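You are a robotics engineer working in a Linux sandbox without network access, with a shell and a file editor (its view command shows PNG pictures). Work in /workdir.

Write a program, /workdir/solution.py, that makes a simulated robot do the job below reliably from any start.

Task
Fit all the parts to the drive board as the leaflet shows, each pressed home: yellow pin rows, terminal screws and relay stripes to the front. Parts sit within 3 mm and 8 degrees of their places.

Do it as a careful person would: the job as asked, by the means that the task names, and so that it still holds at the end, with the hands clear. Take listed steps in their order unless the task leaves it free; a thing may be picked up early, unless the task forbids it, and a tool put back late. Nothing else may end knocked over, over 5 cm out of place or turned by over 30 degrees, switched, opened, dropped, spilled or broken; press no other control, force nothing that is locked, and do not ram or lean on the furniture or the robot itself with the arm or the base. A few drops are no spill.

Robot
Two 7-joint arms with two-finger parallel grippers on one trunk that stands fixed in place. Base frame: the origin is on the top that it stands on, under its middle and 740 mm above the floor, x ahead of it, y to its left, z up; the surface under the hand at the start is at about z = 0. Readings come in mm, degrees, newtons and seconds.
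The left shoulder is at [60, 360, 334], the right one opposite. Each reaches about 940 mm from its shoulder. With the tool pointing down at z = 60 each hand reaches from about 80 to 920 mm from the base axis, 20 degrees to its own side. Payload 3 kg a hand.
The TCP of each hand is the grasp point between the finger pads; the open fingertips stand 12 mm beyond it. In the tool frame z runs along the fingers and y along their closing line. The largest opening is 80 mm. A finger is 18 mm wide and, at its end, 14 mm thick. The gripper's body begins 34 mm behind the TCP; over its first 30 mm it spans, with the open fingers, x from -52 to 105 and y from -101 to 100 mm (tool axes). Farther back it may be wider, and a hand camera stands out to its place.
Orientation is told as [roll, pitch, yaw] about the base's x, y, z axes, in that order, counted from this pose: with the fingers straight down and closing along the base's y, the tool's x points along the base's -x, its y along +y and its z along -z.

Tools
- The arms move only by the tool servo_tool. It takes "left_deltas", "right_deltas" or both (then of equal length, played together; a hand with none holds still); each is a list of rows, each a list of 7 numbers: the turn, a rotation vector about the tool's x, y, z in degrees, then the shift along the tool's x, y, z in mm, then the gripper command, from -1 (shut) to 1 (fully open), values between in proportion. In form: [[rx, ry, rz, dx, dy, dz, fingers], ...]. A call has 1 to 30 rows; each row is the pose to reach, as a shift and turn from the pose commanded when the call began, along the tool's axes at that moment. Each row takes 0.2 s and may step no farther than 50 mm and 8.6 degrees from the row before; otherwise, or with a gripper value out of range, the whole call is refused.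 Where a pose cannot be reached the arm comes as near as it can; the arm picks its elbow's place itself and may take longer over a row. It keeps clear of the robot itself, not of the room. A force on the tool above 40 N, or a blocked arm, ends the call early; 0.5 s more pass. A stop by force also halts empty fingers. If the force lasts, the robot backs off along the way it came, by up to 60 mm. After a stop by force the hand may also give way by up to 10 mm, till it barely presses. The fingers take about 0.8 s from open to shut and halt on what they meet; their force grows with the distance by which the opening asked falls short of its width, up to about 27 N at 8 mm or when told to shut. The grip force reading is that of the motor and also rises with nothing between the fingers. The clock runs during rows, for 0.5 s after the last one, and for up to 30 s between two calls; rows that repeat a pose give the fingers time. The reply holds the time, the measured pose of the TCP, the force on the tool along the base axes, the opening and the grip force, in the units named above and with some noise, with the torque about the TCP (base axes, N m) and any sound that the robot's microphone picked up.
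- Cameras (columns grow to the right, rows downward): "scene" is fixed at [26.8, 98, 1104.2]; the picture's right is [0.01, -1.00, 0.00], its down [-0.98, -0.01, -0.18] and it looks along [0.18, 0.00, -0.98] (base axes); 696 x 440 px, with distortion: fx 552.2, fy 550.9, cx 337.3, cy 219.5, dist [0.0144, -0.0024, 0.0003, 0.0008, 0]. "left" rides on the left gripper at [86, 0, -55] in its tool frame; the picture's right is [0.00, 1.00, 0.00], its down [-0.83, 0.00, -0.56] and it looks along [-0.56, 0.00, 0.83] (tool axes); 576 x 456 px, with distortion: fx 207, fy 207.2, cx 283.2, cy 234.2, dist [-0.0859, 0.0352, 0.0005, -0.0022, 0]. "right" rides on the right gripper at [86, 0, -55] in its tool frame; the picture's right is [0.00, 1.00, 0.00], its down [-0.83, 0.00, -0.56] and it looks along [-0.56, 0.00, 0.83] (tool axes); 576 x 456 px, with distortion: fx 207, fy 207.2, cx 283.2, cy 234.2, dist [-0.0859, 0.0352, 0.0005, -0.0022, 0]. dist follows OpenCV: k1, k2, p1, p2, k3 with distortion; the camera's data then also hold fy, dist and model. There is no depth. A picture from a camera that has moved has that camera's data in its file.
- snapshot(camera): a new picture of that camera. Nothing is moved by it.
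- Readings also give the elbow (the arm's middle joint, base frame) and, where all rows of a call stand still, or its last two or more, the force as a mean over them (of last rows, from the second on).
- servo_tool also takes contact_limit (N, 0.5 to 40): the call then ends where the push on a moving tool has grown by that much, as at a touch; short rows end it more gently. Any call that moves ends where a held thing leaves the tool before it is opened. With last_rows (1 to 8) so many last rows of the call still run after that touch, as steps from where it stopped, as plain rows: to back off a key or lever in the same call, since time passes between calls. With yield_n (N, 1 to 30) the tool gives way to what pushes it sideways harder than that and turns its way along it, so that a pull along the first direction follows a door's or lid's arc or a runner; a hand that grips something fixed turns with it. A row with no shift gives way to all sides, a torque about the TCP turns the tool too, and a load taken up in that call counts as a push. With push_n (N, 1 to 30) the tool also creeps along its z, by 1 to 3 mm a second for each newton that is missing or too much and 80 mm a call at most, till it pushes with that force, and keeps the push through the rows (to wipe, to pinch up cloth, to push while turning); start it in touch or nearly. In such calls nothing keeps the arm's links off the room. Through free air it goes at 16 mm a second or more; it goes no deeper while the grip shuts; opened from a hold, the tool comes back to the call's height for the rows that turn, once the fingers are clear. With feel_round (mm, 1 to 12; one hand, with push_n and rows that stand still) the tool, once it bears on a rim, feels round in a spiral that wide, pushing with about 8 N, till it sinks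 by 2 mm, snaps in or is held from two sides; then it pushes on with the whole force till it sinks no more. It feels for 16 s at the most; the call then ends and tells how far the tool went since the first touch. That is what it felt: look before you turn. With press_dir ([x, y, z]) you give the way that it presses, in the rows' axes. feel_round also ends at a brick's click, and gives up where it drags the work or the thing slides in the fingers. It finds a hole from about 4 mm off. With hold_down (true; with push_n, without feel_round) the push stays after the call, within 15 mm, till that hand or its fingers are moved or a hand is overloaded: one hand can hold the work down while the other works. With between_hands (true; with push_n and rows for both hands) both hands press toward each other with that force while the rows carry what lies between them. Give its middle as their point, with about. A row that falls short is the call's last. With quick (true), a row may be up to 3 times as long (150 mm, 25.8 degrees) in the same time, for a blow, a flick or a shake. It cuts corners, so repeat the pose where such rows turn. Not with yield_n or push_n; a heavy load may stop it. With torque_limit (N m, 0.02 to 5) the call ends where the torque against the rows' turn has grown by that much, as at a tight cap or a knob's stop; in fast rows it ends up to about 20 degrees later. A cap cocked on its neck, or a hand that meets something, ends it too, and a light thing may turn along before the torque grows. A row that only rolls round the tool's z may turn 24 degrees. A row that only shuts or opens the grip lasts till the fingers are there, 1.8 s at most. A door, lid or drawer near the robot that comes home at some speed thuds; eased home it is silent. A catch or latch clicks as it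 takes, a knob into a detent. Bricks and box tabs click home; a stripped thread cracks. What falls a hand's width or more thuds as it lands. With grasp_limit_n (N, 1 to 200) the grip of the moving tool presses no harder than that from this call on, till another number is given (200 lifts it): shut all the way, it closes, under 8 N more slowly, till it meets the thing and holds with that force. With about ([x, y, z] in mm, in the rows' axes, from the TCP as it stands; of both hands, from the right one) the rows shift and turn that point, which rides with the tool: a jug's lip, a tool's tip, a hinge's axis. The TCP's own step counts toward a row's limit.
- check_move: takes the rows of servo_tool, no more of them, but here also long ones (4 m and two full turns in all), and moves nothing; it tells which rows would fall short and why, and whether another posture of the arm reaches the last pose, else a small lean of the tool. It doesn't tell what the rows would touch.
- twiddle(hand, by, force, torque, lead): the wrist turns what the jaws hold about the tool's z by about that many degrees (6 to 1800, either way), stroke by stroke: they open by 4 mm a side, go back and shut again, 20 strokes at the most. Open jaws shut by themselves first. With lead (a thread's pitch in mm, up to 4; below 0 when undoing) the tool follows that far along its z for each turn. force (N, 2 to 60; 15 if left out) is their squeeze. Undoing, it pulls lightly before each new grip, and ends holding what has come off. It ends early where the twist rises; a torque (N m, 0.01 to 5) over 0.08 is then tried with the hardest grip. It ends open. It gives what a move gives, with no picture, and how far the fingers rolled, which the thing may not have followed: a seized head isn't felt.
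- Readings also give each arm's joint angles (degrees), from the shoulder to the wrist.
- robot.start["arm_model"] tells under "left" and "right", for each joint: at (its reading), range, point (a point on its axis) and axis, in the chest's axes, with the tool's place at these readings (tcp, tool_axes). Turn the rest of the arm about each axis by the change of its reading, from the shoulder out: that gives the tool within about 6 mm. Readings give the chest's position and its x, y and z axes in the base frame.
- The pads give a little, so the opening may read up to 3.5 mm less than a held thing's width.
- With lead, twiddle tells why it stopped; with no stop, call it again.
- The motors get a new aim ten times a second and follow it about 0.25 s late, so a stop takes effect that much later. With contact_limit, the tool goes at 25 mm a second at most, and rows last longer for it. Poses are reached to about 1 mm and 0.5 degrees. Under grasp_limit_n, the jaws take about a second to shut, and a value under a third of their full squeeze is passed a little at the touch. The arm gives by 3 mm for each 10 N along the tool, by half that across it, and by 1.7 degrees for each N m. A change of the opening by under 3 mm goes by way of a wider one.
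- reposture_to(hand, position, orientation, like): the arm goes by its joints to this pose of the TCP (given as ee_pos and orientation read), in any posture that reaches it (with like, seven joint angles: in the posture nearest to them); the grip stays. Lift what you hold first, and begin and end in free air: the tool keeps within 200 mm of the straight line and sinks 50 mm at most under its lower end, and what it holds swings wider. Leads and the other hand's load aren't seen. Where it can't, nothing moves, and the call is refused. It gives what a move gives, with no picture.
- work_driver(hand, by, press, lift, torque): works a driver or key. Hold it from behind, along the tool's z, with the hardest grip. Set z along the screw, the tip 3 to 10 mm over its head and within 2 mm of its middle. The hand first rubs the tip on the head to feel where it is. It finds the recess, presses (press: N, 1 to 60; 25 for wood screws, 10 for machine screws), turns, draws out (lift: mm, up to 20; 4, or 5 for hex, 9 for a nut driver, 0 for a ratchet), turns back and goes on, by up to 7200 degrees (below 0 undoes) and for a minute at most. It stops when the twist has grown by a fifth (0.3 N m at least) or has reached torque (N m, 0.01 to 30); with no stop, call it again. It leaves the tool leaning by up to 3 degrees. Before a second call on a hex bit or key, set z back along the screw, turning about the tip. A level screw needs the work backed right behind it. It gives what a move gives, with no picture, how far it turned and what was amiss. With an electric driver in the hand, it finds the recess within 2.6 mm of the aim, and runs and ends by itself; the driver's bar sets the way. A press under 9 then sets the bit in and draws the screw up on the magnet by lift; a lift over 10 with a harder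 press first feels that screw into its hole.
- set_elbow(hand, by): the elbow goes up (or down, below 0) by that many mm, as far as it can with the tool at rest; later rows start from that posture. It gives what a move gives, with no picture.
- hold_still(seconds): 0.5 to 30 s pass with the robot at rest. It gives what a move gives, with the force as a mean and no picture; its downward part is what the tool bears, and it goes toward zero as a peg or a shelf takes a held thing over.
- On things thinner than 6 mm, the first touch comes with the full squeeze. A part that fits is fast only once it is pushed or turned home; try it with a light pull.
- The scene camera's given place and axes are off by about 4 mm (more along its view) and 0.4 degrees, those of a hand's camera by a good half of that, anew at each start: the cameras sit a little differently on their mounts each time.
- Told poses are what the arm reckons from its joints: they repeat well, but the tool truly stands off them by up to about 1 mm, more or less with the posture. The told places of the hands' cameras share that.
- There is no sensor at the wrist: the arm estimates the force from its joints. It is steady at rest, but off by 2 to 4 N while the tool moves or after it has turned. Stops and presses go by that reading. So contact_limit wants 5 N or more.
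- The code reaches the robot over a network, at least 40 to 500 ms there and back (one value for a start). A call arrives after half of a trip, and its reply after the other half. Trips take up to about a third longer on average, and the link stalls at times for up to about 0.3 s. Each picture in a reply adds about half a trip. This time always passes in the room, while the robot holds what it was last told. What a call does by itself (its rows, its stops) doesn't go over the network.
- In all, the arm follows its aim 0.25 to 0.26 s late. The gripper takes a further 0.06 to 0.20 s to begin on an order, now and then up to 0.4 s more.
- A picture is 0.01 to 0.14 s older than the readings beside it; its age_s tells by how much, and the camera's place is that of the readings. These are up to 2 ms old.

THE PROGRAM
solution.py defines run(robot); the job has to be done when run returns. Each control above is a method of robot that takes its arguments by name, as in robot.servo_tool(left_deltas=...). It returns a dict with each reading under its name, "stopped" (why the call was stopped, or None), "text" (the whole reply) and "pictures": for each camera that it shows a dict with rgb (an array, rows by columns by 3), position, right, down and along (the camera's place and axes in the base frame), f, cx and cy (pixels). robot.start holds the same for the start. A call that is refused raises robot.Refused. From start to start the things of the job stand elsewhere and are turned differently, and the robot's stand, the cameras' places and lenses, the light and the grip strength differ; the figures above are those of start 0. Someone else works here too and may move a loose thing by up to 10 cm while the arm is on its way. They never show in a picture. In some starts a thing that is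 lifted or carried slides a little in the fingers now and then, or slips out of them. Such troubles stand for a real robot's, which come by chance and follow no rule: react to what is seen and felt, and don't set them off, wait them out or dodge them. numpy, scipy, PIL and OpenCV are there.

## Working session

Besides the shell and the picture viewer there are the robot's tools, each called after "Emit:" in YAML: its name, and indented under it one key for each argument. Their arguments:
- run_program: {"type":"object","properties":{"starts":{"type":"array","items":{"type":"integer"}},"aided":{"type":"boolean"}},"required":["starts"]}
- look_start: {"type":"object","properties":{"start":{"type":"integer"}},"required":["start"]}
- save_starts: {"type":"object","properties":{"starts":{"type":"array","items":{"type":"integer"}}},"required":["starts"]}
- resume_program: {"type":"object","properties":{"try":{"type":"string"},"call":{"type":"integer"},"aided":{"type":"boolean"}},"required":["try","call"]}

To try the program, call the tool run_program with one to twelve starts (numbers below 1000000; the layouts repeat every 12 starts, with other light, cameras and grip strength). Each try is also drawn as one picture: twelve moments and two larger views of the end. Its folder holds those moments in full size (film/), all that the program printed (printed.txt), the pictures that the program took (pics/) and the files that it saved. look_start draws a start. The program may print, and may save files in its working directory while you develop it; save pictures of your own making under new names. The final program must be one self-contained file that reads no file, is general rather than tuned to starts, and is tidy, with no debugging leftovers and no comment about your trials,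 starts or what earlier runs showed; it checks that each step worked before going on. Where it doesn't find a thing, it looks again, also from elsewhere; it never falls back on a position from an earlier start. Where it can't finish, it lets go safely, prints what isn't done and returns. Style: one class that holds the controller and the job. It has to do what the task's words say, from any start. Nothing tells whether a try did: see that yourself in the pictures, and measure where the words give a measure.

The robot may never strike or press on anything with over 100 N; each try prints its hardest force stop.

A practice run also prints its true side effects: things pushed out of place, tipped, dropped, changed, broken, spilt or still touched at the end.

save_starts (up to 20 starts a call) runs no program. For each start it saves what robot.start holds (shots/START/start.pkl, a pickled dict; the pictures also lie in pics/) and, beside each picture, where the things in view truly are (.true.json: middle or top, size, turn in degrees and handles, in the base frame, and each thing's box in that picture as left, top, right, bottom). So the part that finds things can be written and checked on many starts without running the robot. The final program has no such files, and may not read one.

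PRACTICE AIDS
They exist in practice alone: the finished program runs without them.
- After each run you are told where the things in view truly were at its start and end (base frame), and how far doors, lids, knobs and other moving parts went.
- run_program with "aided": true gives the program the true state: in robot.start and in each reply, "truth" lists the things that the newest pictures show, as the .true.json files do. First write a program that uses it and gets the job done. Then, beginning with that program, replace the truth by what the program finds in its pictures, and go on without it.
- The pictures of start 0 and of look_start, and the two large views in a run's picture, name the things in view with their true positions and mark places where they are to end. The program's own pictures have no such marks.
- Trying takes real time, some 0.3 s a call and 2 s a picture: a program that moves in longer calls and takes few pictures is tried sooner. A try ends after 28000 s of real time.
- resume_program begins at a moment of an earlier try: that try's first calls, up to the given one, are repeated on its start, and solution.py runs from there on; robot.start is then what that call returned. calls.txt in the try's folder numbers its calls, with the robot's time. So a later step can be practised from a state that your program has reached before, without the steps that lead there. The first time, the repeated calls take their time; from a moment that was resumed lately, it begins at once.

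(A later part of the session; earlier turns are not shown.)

```bash
cd /workdir && cat src/c_board.py src/d_parts.py src/e_vision.py
```

```text
# ---------------------------------------------------------------- the drive board
# Its frame lies in the middle of its face, with x to the right and y to the back.

BOARD_HEIGHT = 21.5
BOARD_HALF = (112, 75)
LABELS = (  # the print on the board: text, x, y, width, height
    ('MOTOR A', -84.3, 43.5, 26.5, 4.1), ('MOTOR B', -44.6, 43.5, 26.3, 4.1), ('MOTOR C', -4.3, 43.5, 26.7, 4.1),
    ('DRIVER A', -84.05, -5.1, 27.8, 4.1), ('DRIVER B', -44.3, -5., 27.6, 4.1), ('DRIVER C', -4.1, -4.9, 27.6, 4.1),
    ('RELAY A', 42.1, 34.7, 24.7, 4.1), ('RELAY B', 41.9, -9.2, 24.4, 4.1), ('12 V IN', 89.5, 43.6, 19.1, 4.1),
    ('10 A', 89.7, 6.95, 11.6, 4.1), ('15 A', 89.65, -24.95, 11.6, 4.1), ('20 A', 89.4, -56.9, 11.9, 4.1),
    ('PROCESSOR', -65.85, -59.6, 28.6, 3.2), ('GYRO', -8.2, -55.85, 17., 4.1), ('RADIO', 42.05, -57.1, 18., 4.1),
    ('BALL', -91.5, -69.35, 16., 4.6), ('ROBOT', -70.5, -69.3, 22., 4.6), ('DRIVE', -49., -69.25, 18.2, 4.6),
    ('BOARD', -26.6, -69.25, 22., 4.6), ('REV C', -2.65, -69.2, 18.5, 4.6))
PRINT_STEP = .33
SOCKETS = [  # in the leaflet's order, with how deep the part goes in
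    Record(name=name, x=x, y=y, length=length, width=width, height=height, depth=depth)
    for name, places, length, width, height, depth in (
        ('white radio module', [(42, -42)], 28, 22, 8.5, 6),
        ('purple gyro module', [(-8, -42)], 20.5, 19.5, 8.5, 6),
        ('blue processor module', [(-66, -42)], 43, 27, 8.5, 6),
        ('red driver module', [(-84, 8), (-44, 8), (-4, 8)], 23, 17, 8.5, 6),
        ('yellow blade fuse', [(90, -46)], 21, 7.5, 8.5, 6.5),
        ('blue blade fuse', [(90, -14)], 21, 7.5, 8.5, 6.5),
        ('red blade fuse', [(90, 18)], 21, 7.5, 8.5, 6.5),
        ('orange terminal plug', [(90, 54)], 13, 11.6, 8.5, 8),
        ('green terminal plug', [(-84, 54), (-44, 54), (-4, 54)], 18, 11.6, 8.5, 8),
        ('black relay', [(42, 52), (42, 8)], 18, 25, 10.5, 9))
    for x, y in places]
SOCKET_BOXES = boxes_of([(s.x - s.length / 2, s.x + s.length / 2, s.y - s.width / 2, s.y + s.width / 2, 0, s.height)
                         for s in SOCKETS])
BOARD_BOXES = boxes_of([(-142, 142, -85, 85, -BOARD_HEIGHT, -15.5), (-112, 112, -75, 75, -1.6, 0),
                        (111, 127, -56, 56, -15.5, 3), (-127, -111, -56, 56, -15.5, 3)])


@functools.cache
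def print_of(text, width, height):
    """A label as it looks from above."""
    sheet = Image.new('L', (700, 120))
    ImageDraw.Draw(sheet).text((10, 10), text, 255, ImageFont.load_default(72), stroke_width=2)
    ink = np.array(sheet.crop(sheet.getbbox()), np.float32)
    size, rim = np.array(ink.shape[::-1]), 30
    grid = plane(np.eye(4), width / 2 + 1, height / 2 + 1, PRINT_STEP)[..., :2] / (width, -height)
    return sample(cv2.GaussianBlur(np.pad(ink, rim), None, 4), grid * size + (size - 1) / 2 + rim)


def peak_of(scores):
    """The best score of a map and its offset from the middle (rightward, upward), between the cells."""
    row, column = np.add(np.unravel_index(scores[1:-1, 1:-1].argmax(), np.subtract(scores.shape, 2)), 1)
    before, best, after = np.transpose([scores[row, column - 1:column + 2], scores[row - 1:row + 2, column]])
    between = np.clip((before - after) / np.minimum(before - 2 * best + after, -1e-6) / 2, -1, 1)
    return best[0], ((column, row) + between - np.array(scores.shape[::-1]) // 2) * (1, -1)


def find_labels(view, board, reach):
    """The labels that a view shows near their places: their spots on the board and the rays to them."""
    found = []
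    for text, x, y, width, height in LABELS:
        pixels = project(view, plane(board @ shift(x, y, 0), width / 2 + 1 + reach, height / 2 + 1 + reach, PRINT_STEP))
        patch = sample(view.rgb, pixels)[..., 0].astype(np.float32)
        score, offset = peak_of(cv2.matchTemplate(patch, print_of(text, width, height), cv2.TM_CCOEFF_NORMED))
        spot = board @ shift(*(x, y) + offset * PRINT_STEP, 0)
        if score > .62 and in_sight(view, project(view, plane(spot, width / 2 + 2, 4, 2))).all():
            found.append(((x, y, 0), sample(view.lens.rays, project(view, spot[:3, 3])[None, None])[0, 0]))
    return found


def calibration(views, board, reach):
    """Corrects an arm's frame and its camera's mount so that its views agree on the board's print.

    Returns both and the number of labels that agree.
    """
    found = [(view.told, *label) for view in views for label in find_labels(view, board, reach)]
    if not found:
        return np.eye(4), np.eye(4), 0
    told, spots, rays = (np.array(column) for column in zip(*found))
    doubt = np.array([.1, .1, 5, 30, 30, 2, .4, .4, .4, 3, 3, 3])

    def misses(x):
        cameras = nudge(x[:6]) @ inverse(board) @ told @ nudge(x[6:])
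        local = np.einsum('nij,ni->nj', cameras[:, :3, :3], spots - cameras[:, :3, 3])
        return local[:, :2] - rays[:, :2] * local[:, 2:]

    x = np.zeros(12)
    for spread in (reach, reach / 2, 2., 1., .5, .5):
        weights = 1 / (1 + dot(misses(x), misses(x))[:, None] / spread ** 2)
        x = least_squares(lambda x: np.r_[(misses(x) * weights).ravel() / .4, x / doubt], x).x
    agreed = (np.linalg.norm(misses(x), axis=1) < .8).sum()
    return board @ nudge(x[:6]) @ inverse(board), nudge(x[6:]), agreed


# ---------------------------------------------------------------- the parts
# A part's frame lies in the middle of its lower end and is turned like the board's when it is fitted.
# Its looks are rows of (colour, x0, x1, y0, y1, z0, z1).

COLOURS = dict(
    blue=(20, 63, 154), purple=(102, 35, 138), beige=(215, 190, 155), red=(150, 12, 10), yellow=(200, 145, 25),
    orange=(225, 98, 18), green=(65, 158, 78), black=(36, 33, 32), silver=(210, 198, 185), gold=(150, 115, 60))
PITCH = 2.54


def block(colour, x, y, length, width, z0, z1):
    return colour, x - length / 2, x + length / 2, y - width / 2, y + width / 2, z0, z1


def module(colour, length, rows, pins, *fittings):
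    looks = [block(colour, 0, 0, length, rows + PITCH, 8.5, 10.1)]
    for strip, y in (('yellow', -rows / 2), ('black', rows / 2)):
        looks += [block(strip, 0, y, pins * PITCH, 2.3, *heights) for heights in ((6, 8.5), (10.1, 10.9))]
        looks += [block('gold', (pin - (pins - 1) / 2) * PITCH, y, .7, .7, 0, 6) for pin in range(pins)]
    return looks + [block(*fitting) for fitting in fittings]


def plug(colour, poles):
    looks = [block(colour, 0, 0, poles * 5 - .2, 12, 8, 20), block(colour, 0, -1, poles * 5 - 1.6, 5, 0, 8),
             block(colour, 0, 2.5, poles * 5 - 4.6, 2, 0, 8)]
    for x in (np.arange(poles) - (poles - 1) / 2) * 5:
        looks += [block('silver', x, -6.3, 3, .8, 13.2, 16), block('black', x, 1.35, 3, 4.3, 20, 20.05),
                  block('silver', x, 2.3, 2.6, 1.4, 20, 20.1)]
    return looks


def fuse(colour):
    return [block(colour, 0, 0, 18.5, 3.9, 6.5, 17.2), block(colour, 0, 0, 18.5, 5.3, 17.2, 18.7),
            block('silver', -4.6, 0, 5.2, .6, 0, 6.5), block('silver', 4.6, 0, 5.2, .6, 0, 6.5)]


def relay():
    return [block('black', 0, 0, 15.2, 22.8, 9, 35), block('silver', 0, -8, 13.5, 4.8, 35, 35.1),
            block('silver', 0, 7.5, 6.3, .8, 0, 9), block('silver', 0, .5, 6.3, .8, 0, 9),
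            block('gold', -4.5, -7, .8, 4.8, 0, 9), block('gold', 4.5, -7, .8, 4.8, 0, 9)]


LOOKS = {
    'blue processor module': module('blue', 45, 22.86, 16, ('black', 2, 0, 9, 9, 10.1, 11.5),
                                    ('silver', -19.4, 0, 7.4, 9, 10.1, 13), ('silver', -9, 3.9, 3.7, 3.4, 10.1, 11.3)),
    'purple gyro module': module('purple', 21, 15.24, 7, ('black', -4, 0, 4.1, 4.6, 10.1, 11)),
    'white radio module': module('beige', 30, 17.78, 10, ('silver', -5, 0, 16, 12.2, 10.1, 12.5)),
    'red driver module': module('red', 20.6, 12.7, 8, ('silver', -2, 0, 9, 9, 10.1, 12.7),
                                *[('silver', 2 * fin - 2, 0, 1, 9, 12.7, 22.3) for fin in range(-2, 3)],
                                ('silver', 7.2, 0, 2.7, 2.7, 10.1, 11.4)),
    'yellow blade fuse': fuse('yellow'), 'blue blade fuse': fuse('blue'), 'red blade fuse': fuse('red'),
    'orange terminal plug': plug('orange', 2), 'green terminal plug': plug('green', 3), 'black relay': relay()}


def spread_directions(count):
    height = 1 - (2 * np.arange(count) + 1) / count
    angle = np.arange(count) * np.pi * (3 - np.sqrt(5))
    return np.column_stack([np.sqrt(1 - height ** 2) * f(angle) for f in (np.cos, np.sin)] + [height])


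SIGHTS = spread_directions(150)


def rests_of(corners):
    """The directions that point up when a body rests on level ground; its corners are told from its centre."""
    planes = np.unique(ConvexHull(corners).equations.round(3), axis=0)
    feet = -planes[:, :3] * planes[:, 3:]
    ups = -unit(planes[(feet @ planes[:, :3].T + planes[:, 3]).max(1) < .05, :3])
    ups = ups[np.argsort(-(ups @ corners.T).min(1))]
    return ups[~np.tril(ups @ ups.T > .99, -1).any(1)]


@functools.cache
def model_of(name):
    """A part's blocks, and spots on its surface with the area that each shows from every side."""
    looks = LOOKS[name]
    spans = np.array([row[1:] for row in looks], np.float32).reshape(-1, 3, 2)
    low, high = spans[..., 0], spans[..., 1]
    model = Record(name=name, low=low, high=high, middle=(low.min(0) + high.max(0)) / 2,
                   colours=np.array([list(COLOURS).index(row[0]) for row in looks]),
                   corners=(low + high)[:, None] / 2 + CORNERS * (high - low)[:, None] / 2)
    model.radius = np.linalg.norm(model.corners - model.middle, axis=-1).max()
    model.boxes = boxes_of(np.c_[low.min(0), high.max(0)])
    model.blocks = boxes_of(spans)
    model.twins = [np.eye(4)] + [turn(Z, 180)] * ('fuse' in name)
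    model.stem = 0 if 'module' in name else low[0, 2]  # how far it may stand in a pad's slot
    model.centre = np.average((low + high) / 2, 0, (high - low).prod(1))
    model.rests = rests_of(model.corners.reshape(-1, 3) - model.centre)
    spots = []
    for index, axis, side in itertools.product(range(len(looks)), range(3), (-1, 1)):
        size = high[index] - low[index]
        counts = np.where(np.arange(3) == axis, 1, np.ceil(size / (model.radius / 6.5))).astype(int)
        shares = (np.indices(counts).reshape(3, -1).T + .5) / counts
        shares[:, axis] = .5 + .51 * side
        area = size.prod() / size[axis] / len(shares)
        if np.median(size) > 1 and area > .5:
            spots += [(low[index] + share * size, side * area * np.eye(3)[axis], index) for share in shares]
    spots, normals, owners = (np.array(column) for column in zip(*spots))
    shown = np.maximum(SIGHTS @ normals.T, 0)
    for index in set(owners):
        enter, leave = ray_spans(spots, SIGHTS[:, None], low[index], high[index])
        shown[enter < leave] = 0
    seen = shown.any(0)
    model.spots, model.shown = spots[seen].astype(np.float32), shown[:, seen].astype(np.float32)
    model.spot_colours = model.colours[owners[seen]]
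    return model


# ---------------------------------------------------------------- telling colours apart

HUE_BINS, LIGHT_BINS = 72, 12
HUE_STEP, LIGHT_STEP, DARK = .02, .28, 30.


def hue_of(rgb):
    red, green, blue = np.moveaxis(np.asarray(rgb, np.float32), -1, 0)
    light = red + green + blue + DARK
    return (red - green) / light, ((red + green) / 2 - blue) / light, np.log(light / DARK)


def colour_bins(rgb):
    a, b, light = hue_of(rgb)
    index = (a / HUE_STEP + HUE_BINS / 2, b / HUE_STEP + HUE_BINS / 2, light / LIGHT_STEP)
    return np.ravel_multi_index([i.astype(int) for i in index], (HUE_BINS, HUE_BINS, LIGHT_BINS), mode='clip')


def colour_shares(rgb):
    """The share that every colour bin has of some pixels."""
    counts = np.bincount(colour_bins(rgb), minlength=HUE_BINS ** 2 * LIGHT_BINS).astype(np.float32)
    return ndimage.gaussian_filter(counts.reshape(HUE_BINS, HUE_BINS, LIGHT_BINS), (1, 1, .8)).ravel() / (len(rgb) + 1)


@functools.cache
def colour_chances():
    """For each of the parts' colours, the chance of every colour bin, in any light and with any sheen."""
    luck = np.random.default_rng(0).normal(size=(50000, 6))
    light = .35 * np.exp(.6 * luck[:, :1] + .04 * luck[:, 1:4])
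    sheen = 22 * np.exp(luck[:, 4:5] + (.12 + .3 * luck[:, 5:]) * (1, 0, -.4))
    return np.array([colour_shares(np.minimum((rgb + sheen) * light, 255)) for rgb in COLOURS.values()])


def colour_evidence(rgb, surroundings):
    """For each of the parts' colours, how much likelier every pixel is that colour than its surroundings."""
    bins, rare = colour_bins(rgb), 3e-5
    return np.clip(np.log((colour_chances()[:, bins] + rare) / (colour_shares(surroundings)[bins] + 2 * rare)), -2, 2)


# ---------------------------------------------------------------- finding a part's pose

COARSE, FINE = (3., 2.2, 2.2, 1.5), (1.3,) * 3 + (.7,) * 4  # the blur, in pixels, of each round of aligning


def cast(patch, pose, low, high, depth):
    """Draws boxes of a frame into the patch's depths; returns the number of the face at each pixel, or -1."""
    to_boxes = (inverse(pose) @ patch.pose).astype(np.float32)
    corners = carry(inverse(to_boxes), (low + high)[:, None] / 2 + CORNERS * (high - low)[:, None] / 2)
    pixels = corners[..., :2] / np.maximum(corners[..., 2:], 1e-3) * patch.focal + patch.half
    frames = np.clip(np.c_[pixels.min(1), pixels.max(1) + 1], 0, len(depth)).astype(int)
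    inverted = 1 / (np.tensordot(to_boxes[:3, :3], patch.rays, 1) + np.float32(1e-9))
    low, high = ((bound - to_boxes[:3, 3]).astype(np.float32)[..., None, None] for bound in (low, high))
    faces = np.full(depth.shape, -1)
    for index, (x0, y0, x1, y1) in enumerate(frames):
        if x0 < x1 and y0 < y1:
            a, b = low[index] * inverted[:, y0:y1, x0:x1], high[index] * inverted[:, y0:y1, x0:x1]
            enters = np.minimum(a, b)
            enter = enters.max(0)
            hit = (enter < np.minimum(np.maximum(a, b).min(0), depth[y0:y1, x0:x1])) & (enter > 0)
            np.copyto(depth[y0:y1, x0:x1], enter, where=hit)
            np.copyto(faces[y0:y1, x0:x1], 3 * index + np.where(enters[2] == enter, 2, enters[1] == enter), where=hit)
    return faces


def patch_of(view, middle, radius, others, step=.42):
    """What a view shows round a point, as if the camera were aimed at it, with the depth of known boxes."""
    along = middle - view.pose[:3, 3]
    distance, half = np.linalg.norm(along), int(radius / step)
    right = unit(np.cross(view.pose[:3, :3] @ (.3, 1, 0), along))
    patch = Record(pose=view.pose.copy(), half=half, step=step, focal=distance / step)
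    patch.pose[:3, :3] = np.column_stack([right, np.cross(unit(along), right), unit(along)])
    rows, columns = (np.indices((2 * half + 1,) * 2) - half) / patch.focal
    patch.rays = np.array([columns, rows, np.ones_like(rows)], np.float32)
    pixels = project(view, carry(patch.pose, np.moveaxis(patch.rays, 0, -1)))
    patch.rgb = cv2.remap(view.rgb, pixels.astype(np.float32), None, cv2.INTER_CUBIC, borderMode=cv2.BORDER_REPLICATE)
    patch.valid = in_sight(view, pixels)
    patch.tone = np.sqrt(patch.rgb + np.float32(12))
    patch.softness = max(.5, .7 / np.linalg.norm(pixels[half, half] - pixels[half, half + 1]))
    wide = project(view, carry(patch.pose, np.moveaxis(patch.rays[:, ::2, ::2], 0, -1) * (1.5, 1.5, 1)))
    ring = (np.hypot(rows, columns)[::2, ::2] * patch.focal > .55 * half) & in_sight(view, wide)
    patch.evidence = colour_evidence(blurred(patch.rgb, .7), sample(view.rgb, wide)[ring]) * patch.valid
    patch.depth = np.full(rows.shape, 1e4, np.float32)
    patch.regions = np.zeros(rows.shape, int)
    for pose, size in zip(*others):
        faces = cast(patch, pose, -size[None], size[None], patch.depth)
        patch.regions[faces >= 0] = faces[faces >= 0] + patch.regions.max() + 1
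    patch.regions = np.unique(patch.regions, return_inverse=True)[1].reshape(rows.shape)
    return patch


def blurred(image, spread):
    return cv2.GaussianBlur(image, None, spread)


def colour_scores(model, rotations, middles, patches, maps):
    """For many poses of a part, the evidence of its colours where it would be seen."""
    scores, spots = 0., (model.spots - model.middle).T
    for patch, evidence in zip(patches, maps):
        axes, away = patch.pose[:3, :3].astype(np.float32), (middles - patch.pose[:3, 3]).astype(np.float32)
        local = (axes.T @ rotations) @ spots + (away @ axes)[..., None]
        scale = np.float32(patch.focal) / local[:, 2]
        column, row = (np.clip(local[:, i] * scale + (patch.half + .5), 0, 2 * patch.half).astype(int) for i in (0, 1))
        pixel = row * len(patch.depth) + column
        sight = (np.einsum('nij,ni->nj', rotations, away) @ SIGHTS.T).argmin(1)
        seen = evidence.take(model.spot_colours * patch.depth.size + pixel)
        scores = scores + dot(model.shown[sight], np.where(local[:, 2] < patch.depth.take(pixel) + 2, seen, -.7))
    return scores / len(patches)


def likely_poses(model, patches, middle, random, count, resting):
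    """The poses near a point that best explain the colours seen, among those that rest level or among all."""
    rotations = np.array([(turn(Z, yaw) @ leaning(up, Z))[:3, :3] for up in model.rests for yaw in range(0, 360, 20)]
                         if resting else Rotation.random(250, random).as_matrix(), np.float32)
    middles = np.tile(middle, (len(rotations), 1))
    for stage, (reach, swing, kept) in enumerate(((2, 10, 100), (1.2, 7, 40), (.8, 4, 24), (.4, 2.5, count))):
        maps = [np.array([blurred(layer, reach / patch.step * .6) for layer in patch.evidence]) for patch in patches]
        if stage == 0:
            spots = middle + random.uniform(-8, 8, (600, 3))
            scores = colour_scores(model, rotations[random.integers(len(rotations), size=600)], spots, patches, maps)
            middles[:] = np.median(spots[np.argsort(-scores)[:12]], 0)
        tries = max(4, 500 // len(rotations))
        for _ in range(4):
            steps = random.normal(size=(len(rotations), tries, 6)) * random.uniform(.3, 1, (len(rotations), tries, 1))
            steps[:, 0] = steps[..., :2 * resting] = 0
            turns = Rotation.from_rotvec(steps.reshape(-1, 6)[:, :3] * swing, degrees=True).as_matrix()
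            rotations = turns.astype(np.float32) @ rotations.repeat(tries, 0)
            middles = (middles[:, None] + steps[..., 3:] * reach).reshape(-1, 3)
            scores = colour_scores(model, rotations, middles, patches, maps)
            best = scores.reshape(-1, tries).argmax(1) + np.arange(0, len(scores), tries)
            rotations, middles, scores = rotations[best], middles[best], scores[best]
        order = np.argsort(-scores)
        alike = np.einsum('aij,bij->ab', rotations[order], rotations[order]) > 1 + 2 * np.cos(np.radians(20))
        order = order[~np.tril(alike, -1).any(1)][:kept]
        rotations, middles = rotations[order], middles[order]
    poses = np.tile(np.eye(4), (len(middles), 1, 1))
    poses[:, :3, :3], poses[:, :3, 3] = rotations, middles - rotations @ model.middle
    return poses


def painted(tone, valid, regions):
    """A patch as it would look with these regions, each in the smoothly changing tone that it shows."""
    cell, count = 5, regions.max() + 1
    rims = cv2.morphologyEx(regions.astype(np.uint8), cv2.MORPH_GRADIENT, np.ones((3, 3), np.uint8)) > 0
    cells = np.arange(len(regions)) // cell
    size = cells[-1] + 1
    slots = ((cells[:, None] * size + cells) * count + regions).ravel()
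    weights = (np.where(rims, .15, 1.) * valid + 1e-4).ravel()
    sums = [np.bincount(slots, weights * layer, size * size * count) for layer in (1, *tone.reshape(len(slots), -1).T)]
    sums = [blurred(layer.reshape(size, size, count).astype(np.float32), 1.3).ravel()[slots] for layer in sums]
    return (np.stack(sums[1:], -1) / sums[0][:, None]).reshape(tone.shape)


def drawn(model, pose, patch):
    """The part's colour at each pixel (or -1), the depths, and the patch's regions with the part in it."""
    depth = patch.depth + np.float32(1.5)
    faces = cast(patch, pose, model.low, model.high, depth)
    kinds = np.unique(model.colours, return_inverse=True)[1]
    regions = np.where(faces < 0, patch.regions, patch.regions.max() + 1 + 3 * kinds[faces // 3] + faces % 3)
    return np.where(faces < 0, -1, model.colours[faces // 3]), depth, regions


def aligned(model, pose, patches, spreads, doubt, axes=np.eye(4)):
    """Moves a pose till the part's edges lie on those seen. The doubt holds it back, round and along some axes."""
    moved, hold = np.zeros(6), np.diag(1 / np.square(doubt))
    for spread in spreads:
        curvature, slope = hold.copy(), -hold @ moved
        pivot = shift(carry(pose, model.middle) - axes[:3, 3]) @ axes
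        for patch in patches:
            colours, depth, regions = drawn(model, pose, patch)
            tone = np.dstack([patch.tone, .5 * patch.evidence[model.colours[0]]])
            guess = painted(tone, patch.valid, regions)
            np.maximum(guess[..., 3], .5, out=guess[..., 3], where=colours == model.colours[0])
            np.minimum(guess[..., 3], 0, out=guess[..., 3], where=colours < 0)
            guess = blurred(guess, np.hypot(spread, patch.softness))
            window = np.ones((2 * int(spread + patch.softness + .8) + 1,) * 2, np.uint8)
            nearest = cv2.erode(np.where(colours < 0, np.float32(1e5), depth), window)
            used = (nearest < cv2.erode(patch.depth, window) + 1.5) & patch.valid
            if used.sum() < 50:
                continue
            miss = (blurred(tone, spread) - guess)[used]
            across, down = (cv2.Sobel(guess, -1, *way, scale=1 / 8)[used] for way in ((1, 0), (0, 1)))
            rays, distance = patch.rays[:, used].T, nearest[used][:, None]
            to_pivot = inverse(pivot) @ patch.pose
            pull = np.stack([-across, -down, across * rays[:, :1] + down * rays[:, 1:2]], -1)
            pull = (pull * (patch.focal / distance)[..., None]) @ to_pivot[:3, :3].T
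            arms = np.radians(carry(to_pivot, rays * distance))[:, None]
            rates = np.concatenate([np.cross(arms, pull), pull], -1)
            squares = dot(miss, miss)
            weights = 1 / (squares + 4 * np.median(squares) + .5 * (dot(across, across) + dot(down, down)) + .01)
            weighted = (rates * weights[:, None, None] / 30).reshape(-1, 6).T
            curvature += weighted @ rates.reshape(-1, 6)
            slope += weighted @ miss.ravel() * 1.6
        step = np.linalg.solve(curvature, slope)
        step /= max(1, np.abs(step / (5, 5, 5, 1, 1, 1)).max())
        moved += step
        pose = pivot @ nudge(step) @ inverse(pivot) @ pose
    return pose


def judged(model, pose, patches):
    """How well a pose explains the patches, by edges and by colours; it should neither float nor sink."""
    edges = colour = area = 0.
    for patch in patches:
        colours, _, regions = drawn(model, pose, patch)
        seen = blurred(patch.tone, .7)
        misses = [seen - blurred(painted(patch.tone, patch.valid, split), np.hypot(.7, patch.softness))
                  for split in (patch.regions, regions)]
        without, with_part = (np.log(dot(miss, miss) + .3) for miss in misses)
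        edges += (without - with_part)[patch.valid].sum()
        shown = (colours >= 0) & patch.valid
        colour += np.take_along_axis(patch.evidence, colours[None], 0)[0][shown].sum()
        area += shown.sum()
    return Record(model=model, pose=pose, edges=edges / (area + 50), colour=colour / (area + 50),
                  score=(edges + colour) * patches[0].step ** 2 / len(patches))


def turned_by(model, a, b):
    """The angle between two poses of a part, less a half turn where that makes no difference."""
    return min(difference(a, b @ twin)[1] for twin in model.twins)


def fitted(model, views, middle, others, random):
    """The best fit of a part that lies near a point, with the share of its score that a rival pose gets."""
    patches = [patch_of(view, middle, model.radius + 8, others) for view in views]

    def fit_from(pose, resting, spreads):
        pose = aligned(model, pose, patches, spreads, (.01 if resting else 30,) * 2 + (30, 10, 10, 10))
        fit, above = judged(model, pose, patches), carry(pose, model.middle) + 3 * Z
        gap = tool_gap(pose[None], model.blocks, others)[0]
        height = carry(pose, model.corners)[..., 2].min() - above[2] + ray_reach(above, -Z, others)
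        amiss = max(gap - 2, -gap - 2 - model.stem * (pose[2, 2] > .9), 0)
        fit.resting = bool(resting and height < 2)
        fit.score += abs(fit.score) * (.12 * fit.resting - .03 * amiss)
        return fit

    fits = [fit_from(pose, resting, COARSE) for count, resting in ((10, True), (4, False))
            for pose in likely_poses(model, patches, middle, random, count, resting)]
    fits.sort(key=lambda fit: -fit.score)
    fits = [fit_from(fit.pose, fit.resting, FINE) for fit in fits[:3]]
    best = max(fits, key=lambda fit: fit.score)
    fits += [fit_from(best.pose @ about(model.middle, turn(Z, 180)), best.resting, FINE), fit_from(best.pose, False, FINE)]
    best = max(fits, key=lambda fit: fit.score)
    rivals = [fit.score for fit in fits if turned_by(model, fit.pose, best.pose) > 35]
    best.rival = max(rivals, default=0) / max(best.score, 1)
    return best
```

```bash
cd /workdir && cat src/f_room.py t10.py devwrap.py mk.sh
```

```text
# ---------------------------------------------------------------- the table and what stands on it

MAP_STEP = 4.
TALLEST = 280
PAD_HEIGHT = 14.5
WALL_GAP = 15.


def table_cells(height, step=MAP_STEP):
    """A level grid of points over all that the arms can reach."""
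    return plane(shift(400, 100, height), 520, 900, step)


def disc(width, step=MAP_STEP):
    return cv2.getStructuringElement(cv2.MORPH_ELLIPSE, (int(width / step) | 1,) * 2)


def opened(mask, width, step=MAP_STEP):
    """The mask without what is narrower than a width."""
    return cv2.morphologyEx(mask.astype(np.uint8), cv2.MORPH_OPEN, disc(width, step)) > 0


def closed(mask, width, step=MAP_STEP):
    return ~opened(~mask, width, step)


def pieces(mask):
    """The connected pieces of a mask, the largest first."""
    labels, count = ndimage.label(mask)
    return [labels == k + 1 for k in np.argsort(-np.bincount(labels.ravel())[1:])]


def rectangle(points):
    """The pose and the half sizes of the least level rectangle round some points, its long side along x."""
    (x, y), size, angle = cv2.minAreaRect(points[:, :2].astype(np.float32))
    return shift(x, y, 0) @ turn(Z, angle + 90 * (size[0] < size[1])), np.sort(size)[::-1] / 2


def block_over(points, top, rim=0.):
    pose, (x, y) = rectangle(points)
    return boxes_of([(-x - rim, x + rim, -y - rim, y + rim, 0, top)], pose)


def masked(view, boxes, spheres=()):
    """The view without what some boxes and the arms' spheres hide."""
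    eye, rays = view.pose[:3, 3], unit(view.lens.rays[2::4, 2::4] @ view.pose[:3, :3].T)
    hidden = np.isfinite(ray_reach(eye, rays, boxes))
    for centres in spheres:
        tangents = np.sqrt(np.abs(dot(centres - eye, centres - eye) - (SPHERE_RADIUS + 6) ** 2))
        hidden |= (rays @ (centres - eye).T > tangents).any(-1)
    hidden = cv2.resize(hidden.astype(np.float32), view.lens.size) > 0
    return Record(**{**vars(view), 'clear': view.clear * ~hidden})


def tints(view):
    """How blue, how green and how light each pixel is."""
    a, b, light = hue_of(blurred(view.rgb.astype(np.float32), 1.))
    return -a - b, b / 2 - .75 * a, light


def share(views, pictures, points, unseen=0.):
    """At each point of a grid, the mean of the pictures that show it, near ones weighing more."""
    total, weight = 1e-12 * unseen, 1e-12
    for view, picture in zip(views, pictures):
        pixels = project(view, points)
        near = in_sight(view, pixels) / dot(points - view.pose[:3, 3], points - view.pose[:3, 3])
        total, weight = total + near * sample(picture.astype(np.float32), pixels), weight + near
    return total / weight


def table_tints(views):
    """The views' tints, told from the table's, which is the bluest of the large pale surfaces that a camera sees."""
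    blue, green, light = np.stack([tints(view) for view in views], 1)
    pale = (np.abs(green) < .045) & (blue < .24) & (light > 1.7) & np.array([view.clear > 0 for view in views])
    for hand in {view.hand for view in views}:
        own = np.array([view.hand == hand for view in views])
        table = pale[own] & (blue[own] > np.percentile(blue[own][pale[own]], 92) - .05)
        blue[own] -= np.median(blue[own][table])
        green[own] -= np.median(green[own][table])
    return zip(blue, green, light)


def table_pictures(views):
    """Where each view shows the bare table."""
    pictures = []
    for blue, green, light in table_tints(views):
        alike = (blue > -.055) & (blue < .13) & (np.abs(blurred(green, 1.5)) < .022)
        even = cv2.morphologyEx(light, cv2.MORPH_GRADIENT, disc(3, 1)) < .22
        pictures.append(opened(alike & even, 7, 1))
    return pictures


def find_walls(views):
    """The table, and walls just beyond its far edge and its ends."""
    cells = table_cells(0)
    table = opened(share(views, table_pictures(views), cells) > .5, 30)
    xs, ys = cells[0, table.sum(0) * MAP_STEP > 50, 0], cells[table.sum(1) * MAP_STEP > 100, 0, 1]
    far, left, right = xs.max(initial=650) + 8, ys.max(initial=520), ys.min(initial=-760) - 18
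    cells = plane(shift(350, left + 4, 0), 200, 14, .5)
    blue = np.median(share(views, [tints(view)[0] for view in views], cells), 1)
    left = cells[ndimage.gaussian_filter1d(blue, 3, order=1).argmax(), 0, 1] + 1.3
    return boxes_of([(-900, 1500, -1500, left, -200, 0), (far, 1500, -1500, 1500, 0, 2000),
                     (-900, 1500, left + WALL_GAP, 1500, -200, 2000), (-900, 1500, -1500, right, 0, 2000)])


def find_board(views):
    """The rough pose of the one green face of the board's size, or None."""
    cells = table_cells(BOARD_HEIGHT)
    green = share(views, [tints(view)[1] > .08 for view in views], cells) > .5
    for piece in pieces(opened(closed(green, 24), 60)):
        pose, half = rectangle(cells[piece])
        if np.abs(half - BOARD_HALF).max() < 12:
            return shift(0, 0, BOARD_HEIGHT) @ pose @ turn(Z, 180 * (pose[0, 1] < 0))
    return None


def find_pads(views):
    """The pink foam pads."""
    pictures = [(green < -.018) & (green > -.13) & (blue < -.04) & (blue > -.45) for blue, green, _ in table_tints(views)]
    cells, pads = table_cells(PAD_HEIGHT), []
    for piece in pieces(opened(closed(share(views, pictures, cells) > .4, 30), 100)):
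        near = plane(shift(cells[piece].mean(0)), 130, 130, 1.)
        pink = share(views, pictures, near)
        pink = opened(closed(opened(pink > .65 * np.median(pink[70:190, 70:190]), 9, 1), 40, 1), 40, 1)
        pads += [block_over(near[piece], PAD_HEIGHT, -1.) for piece in pieces(pink)[:1]]
    return joined(*pads)


def covered(cells, boxes, rim):
    """Which points of a grid lie within a rim of some boxes."""
    return (sphere_gaps(cells, rim, boxes) <= 0).any(-1)


def blocks_over(points, top):
    """Boxes that cover a patch of points closely."""
    pose, half = rectangle(points)
    local = carry(inverse(pose), points)[:, :2]
    if np.linalg.norm(local[:, None] - CORNERS[::2, :2] * half, axis=-1).min(0).max() < 70:
        return block_over(points, top, 2)
    return joined(blocks_over(points[local[:, 0] < 0], top), blocks_over(points[local[:, 0] >= 0], top))


def lean_of(views, details, foot):
    """How far the front of a wide thing leans back for each mm of height: where the views agree on its print."""
    front = table_cells(0)[foot.any(1), foot.argmax(1)[foot.any(1)]]
    leans, heights = np.arange(0, .6, .04), np.arange(30., 200, 4)[:, None, None]
    agreement = [np.mean(share(views, details, front + heights * (Z + lean * X)) ** 2) for lean in leans]
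    return leans[np.argmax(agreement)] if max(agreement) > 1.3 * np.median(agreement) else 0.


def find_clutter(views, known):
    """Boxes, layer on layer, round whatever else hides the table from the views and is larger than a part."""
    views = [masked(view, known) for view in views]
    pictures, cells, layer = table_pictures(views), table_cells(1), 40
    details = [blurred(light, 1.) - blurred(light, 6.) for _, _, light in map(tints, views)]

    def hidden(height):
        return share(views, pictures, table_cells(height), unseen=height == 0) < .27

    table = cells[opened(share(views, pictures, cells) > .5, 30)]
    on_table = ((cells >= table.min(0) - (0, 100, 0)) & (cells <= table.max(0) + (300, 100, 0))).all(-1)
    feet = hidden(0) & on_table & ~covered(cells, known, 20)
    standing = ndimage.binary_propagation(opened(feet, 38) & hidden(layer), mask=opened(feet, 38))
    wide = [foot for foot in pieces(opened(standing, 100)) if foot.any(1).sum() * MAP_STEP > 350]
    wide, boxes = [(foot, lean_of(views, details, foot)) for foot in wide], []
    for height in range(0, TALLEST, layer):
        if height > layer:
            standing &= closed(hidden(height), 30)
        for foot, lean in wide:
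            edge = ndimage.binary_dilation(foot, iterations=8) & feet
            standing &= ~edge | (edge.cumsum(1) * MAP_STEP > .9 * lean * height)
        boxes += [blocks_over(cells[piece], height + layer) for piece in pieces(opened(standing, 10))]
    return joined(*boxes)


def find_bare(views, pads, others):
    """Points of the table and of the pads round which the ground is even."""
    rough = [cv2.morphologyEx(tints(view)[2], cv2.MORPH_GRADIENT, disc(3, 1)) > .25 for view in views]
    levels = []
    for height in (0, PAD_HEIGHT):
        cells = table_cells(height)
        even = cv2.erode((share(views, rough, cells, unseen=1) < .25).astype(np.uint8), disc(44)) > 0
        levels.append(cells[::4, ::4][even[::4, ::4] & (cells[::4, ::4, 0] > 140)])
    return (levels[0][~covered(levels[0], joined(pads, others), 45)],
            levels[1][covered(levels[1], (pads[0], pads[1] - (25, 25, 0)), 1)])


def sightings(views, board, hiding):
    """For each kind of part, the spots where the views agree on a small patch of its colours, and how plainly."""
    step, heights = 2.5, np.array([3, 10, 17, 24, 31])
    cells = plane(shift(board[0, 3] + 20, board[1, 3] - 60, 0), 320, 500, step)
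    totals = np.full((len(heights), *cells.shape[:2], len(COLOURS)), -.04, np.float32)
    weights = np.full_like(totals[..., :1], .02)
    for view in views:
        view, away = masked(view, hiding), cells - view.pose[:3, 3]
        evidence = np.dstack(colour_evidence(blurred(view.rgb, .6), view.rgb[view.clear > 0]))
        for total, weight, height in zip(totals, weights, heights):
            pixels = project(view, cells + height * Z)
            near = (in_sight(view, pixels) * (1e5 / dot(away, away)) ** 2)[..., None].astype(np.float32)
            total += near * sample(evidence, pixels)
            weight += near
    layers = np.array([blurred(layer, 1.1) for layer in totals / weights])
    best, found = layers.max(0), {}
    ends = [(turn(Z, angle)[:2, 0] * 32 / step).round().astype(int) for angle in range(0, 180, 30)]
    lines = np.max([np.minimum(np.roll(best, end, (0, 1)), np.roll(best, -end, (0, 1))) for end in ends], 0)
    for name in LOOKS:
        first, second = model_of(name).colours[:2]
        plainness = np.minimum((best - lines)[..., first], 1 + cv2.dilate((best - lines)[..., second], disc(22, step)))
        plainness = blurred(plainness, model_of(name).radius / 4 / step)
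        peaks = (plainness == cv2.dilate(plainness, disc(30, step))) & (plainness > .6)
        found[name] = cells[peaks] + heights[layers[:, peaks, first].argmax(0), None] * Z, plainness[peaks]
    return found
from t7 import *
SS=dict(zip(rundirs(15),pickle.load(open('sight.pkl','rb'))))
def best_views(views,point,hiding,count=4):
    eyes=np.array([v.pose[:3,3] for v in views]); d=np.linalg.norm(eyes-point,axis=1)
    clear=[in_sight(v,project(v,plane(shift(point),12,12,12))).all() for v in views]&(ray_reach(eyes,unit(point-eyes),hiding)>d-12)
    return [views[k] for k in np.argsort(d) if clear[k]][:count]
def glimpsed(model,views,middle,others,random):
    patches=[patch_of(v,middle,model.radius+12,others,.9) for v in views]
    return max((judged(model,aligned(model,p,patches,(1.5,1.5,1,.7),(.01 if r else 10,)*2+(30,10,10,10)),patches) for n,r in ((2,True),(1,False)) for p in likely_poses(model,patches,middle,random,n,r)),key=lambda f:f.score)
def job(d):
    e=events(d,'survey')[0]; L=startno(d)%12; S=SS[d]; R=np.random.default_rng(0); out=[]
    for n in LOOKS:
        P,v=S[n]; k=~(np.abs(carry(inverse(e.board),P)[:,:2])<(108,71)).all(1); P,v=P[k],v[k]; m=model_of(n)
        for i in np.argsort(-v)[:{'black relay':16,'red driver module':7,'green terminal plug':4}.get(n,3)]:
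            t0=time.time(); B=joined(room(d),e.supports,FIXED_PARTS); V=best_views(e.near,P[i],joined(B,e.clutter))
            if not V: continue
            f=glimpsed(m,V,P[i],near(B,P[i],60),R); c=carry(f.pose,m.middle)
            t=min(TR[L],key=lambda t:np.linalg.norm(c-t['centre'])); dd=np.linalg.norm(c-t['centre'])
            out.append((L,n,v[i],t['name'] if dd<18 else '',dd,f.score/m.shown.sum(1).mean(),f.edges,f.colour,time.time()-t0,c))
    return out
if __name__=='__main__':
    O=sum(Pool(2).map(job,rundirs(15)),[]); pickle.dump(O,open('glimpse.pkl','wb'))
    for n in LOOKS:
        T=sorted([o for o in O if o[1]==n==o[3]],key=lambda o:o[5]); F=sorted([o for o in O if o[1]==n!=o[3]],key=lambda o:-o[5])
        print(n,len(T),'t%.2f'%np.mean([o[8] for o in T]),'err',np.sort([o[4] for o in T])[-3:],'med %.1f'%np.median([o[5] for o in T]))
        print('   T',' '.join('L%d %.1f(%.1f,%.1f)'%(o[0],*o[5:8]) for o in T[:5])); print('   F',' '.join('L%d %.1f(%.1f,%.1f)%s'%(o[0],*o[5:8],o[3][:7]) for o in F[:6]))


# ======================= development wrapper =======================
import time, pickle, copy
np.set_printoptions(suppress=True, precision=1, linewidth=200, legacy='1.25')
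LOG = open('log.txt', 'w')
def log(*a): print(*a, file=LOG, flush=True)
def show(T): return '%s %s' % (T[:3, 3].round(1), Rotation.from_matrix(T[:3, :3]).as_euler('xyz', degrees=True).round(1))
class Spy:
    def __init__(self, robot):
        self.robot, self.start, self.Refused, self.n, self.tape = robot, robot.start, robot.Refused, 0, open('tape.pk', 'wb')
        self.t0 = time.time(); self.truth = robot.start.get('truth'); self.keep('start', {}, robot.start)
    def keep(self, name, kw, r):
        if isinstance(r, dict): r = {**r, 'pictures': {c: {k: v for k, v in p.items() if k != 'rgb'} for c, p in r.get('pictures', {}).items()}}
        pickle.dump((self.n, name, kw, r), self.tape); self.tape.flush()
    def __getattr__(self, name):
        def call(**kw):
            self.n += 1
            try: r = getattr(self.robot, name)(**kw)
            except self.Refused as e:
                log('  #%d' % self.n, name, 'REFUSED', {k: np.round(v) if k != 'hand' and 'deltas' not in k else '' for k, v in kw.items()}, e); self.keep(name, kw, str(e)); raise
            self.keep(name, kw, r)
            if r.get('truth'): self.truth = r['truth']
            if 'time' in r:
                h = kw.get('hand') or ('left' if 'left_deltas' in kw else 'right')
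                extra = {k: v for k, v in r.items() if not k.startswith(('left', 'right', 'chest', 'stop', 'hardest', 'head')) and k not in ('text', 'time', 'truth', 'pictures')}
                dq = ''
                if 'like' in kw: dq = np.abs(np.array(r[h + '_joint angles']) - kw['like']).max().round()
                elif name == 'servo_tool':
                    a = self.job; q = followed(h, a.joints()[None], np.array([a.arm.aim @ nudge(np.array(row)) for row in kw[h + '_deltas']]))[0][0, -1]
                    dq = np.abs(q - r[h + '_joint angles']).max().round()
                log('  #%d' % self.n, name[:5], h[0], len(kw.get(h + '_deltas', '')), r[h + '_ee_pos'], r[h + '_orientation'], [round(x) for x in r[h + '_joint angles']], 'dq', dq, 'F', r[h + '_force'], 'w', r[h + '_grip_width'], r[h + '_grasp_force'], r['stopped'] or '', 't', r['time'], int(time.time() - self.t0), int(time.process_time()), extra or '')
            return r
        return call
def slim(x):
    if isinstance(x, Record) and hasattr(x, 'rgb') and hasattr(x, 'number'): return dict(view=x.number, hand=x.hand, pose=x.pose, told=x.told, clear=cv2.imencode('.png', x.clear)[1])
    if isinstance(x, Record) and hasattr(x, 'spots'): return dict(model=x.name)
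    if isinstance(x, Record): return Record(**{k: slim(v) for k, v in vars(x).items() if k not in ('lens', 'patches')})
    if isinstance(x, (list, tuple)): return type(x)(slim(v) for v in x)
    return x
class Dev(Assembler):
    def __init__(self, robot):
        super().__init__(Spy(robot)); self.robot.job = self; self.events = open('events.pk', 'wb')
    def snapshot(self, picture=None):
        v = super().snapshot(picture); v.number = self.robot.n if picture is None else 0
        return v
    def event(self, kind, **kw):
        pickle.dump(slim(Record(kind=kind, n=self.robot.n, walls=self.walls, clutter=self.clutter, supports=self.supports, board=self.board, things=self.things, **kw)), self.events); self.events.flush()
_init = Setback.__init__
def _logged(self, *a): log('SETBACK', *a); _init(self, *a)
Setback.__init__ = _logged
cat src/*.py devwrap.py truthlit.py "$1" > solution.py
```

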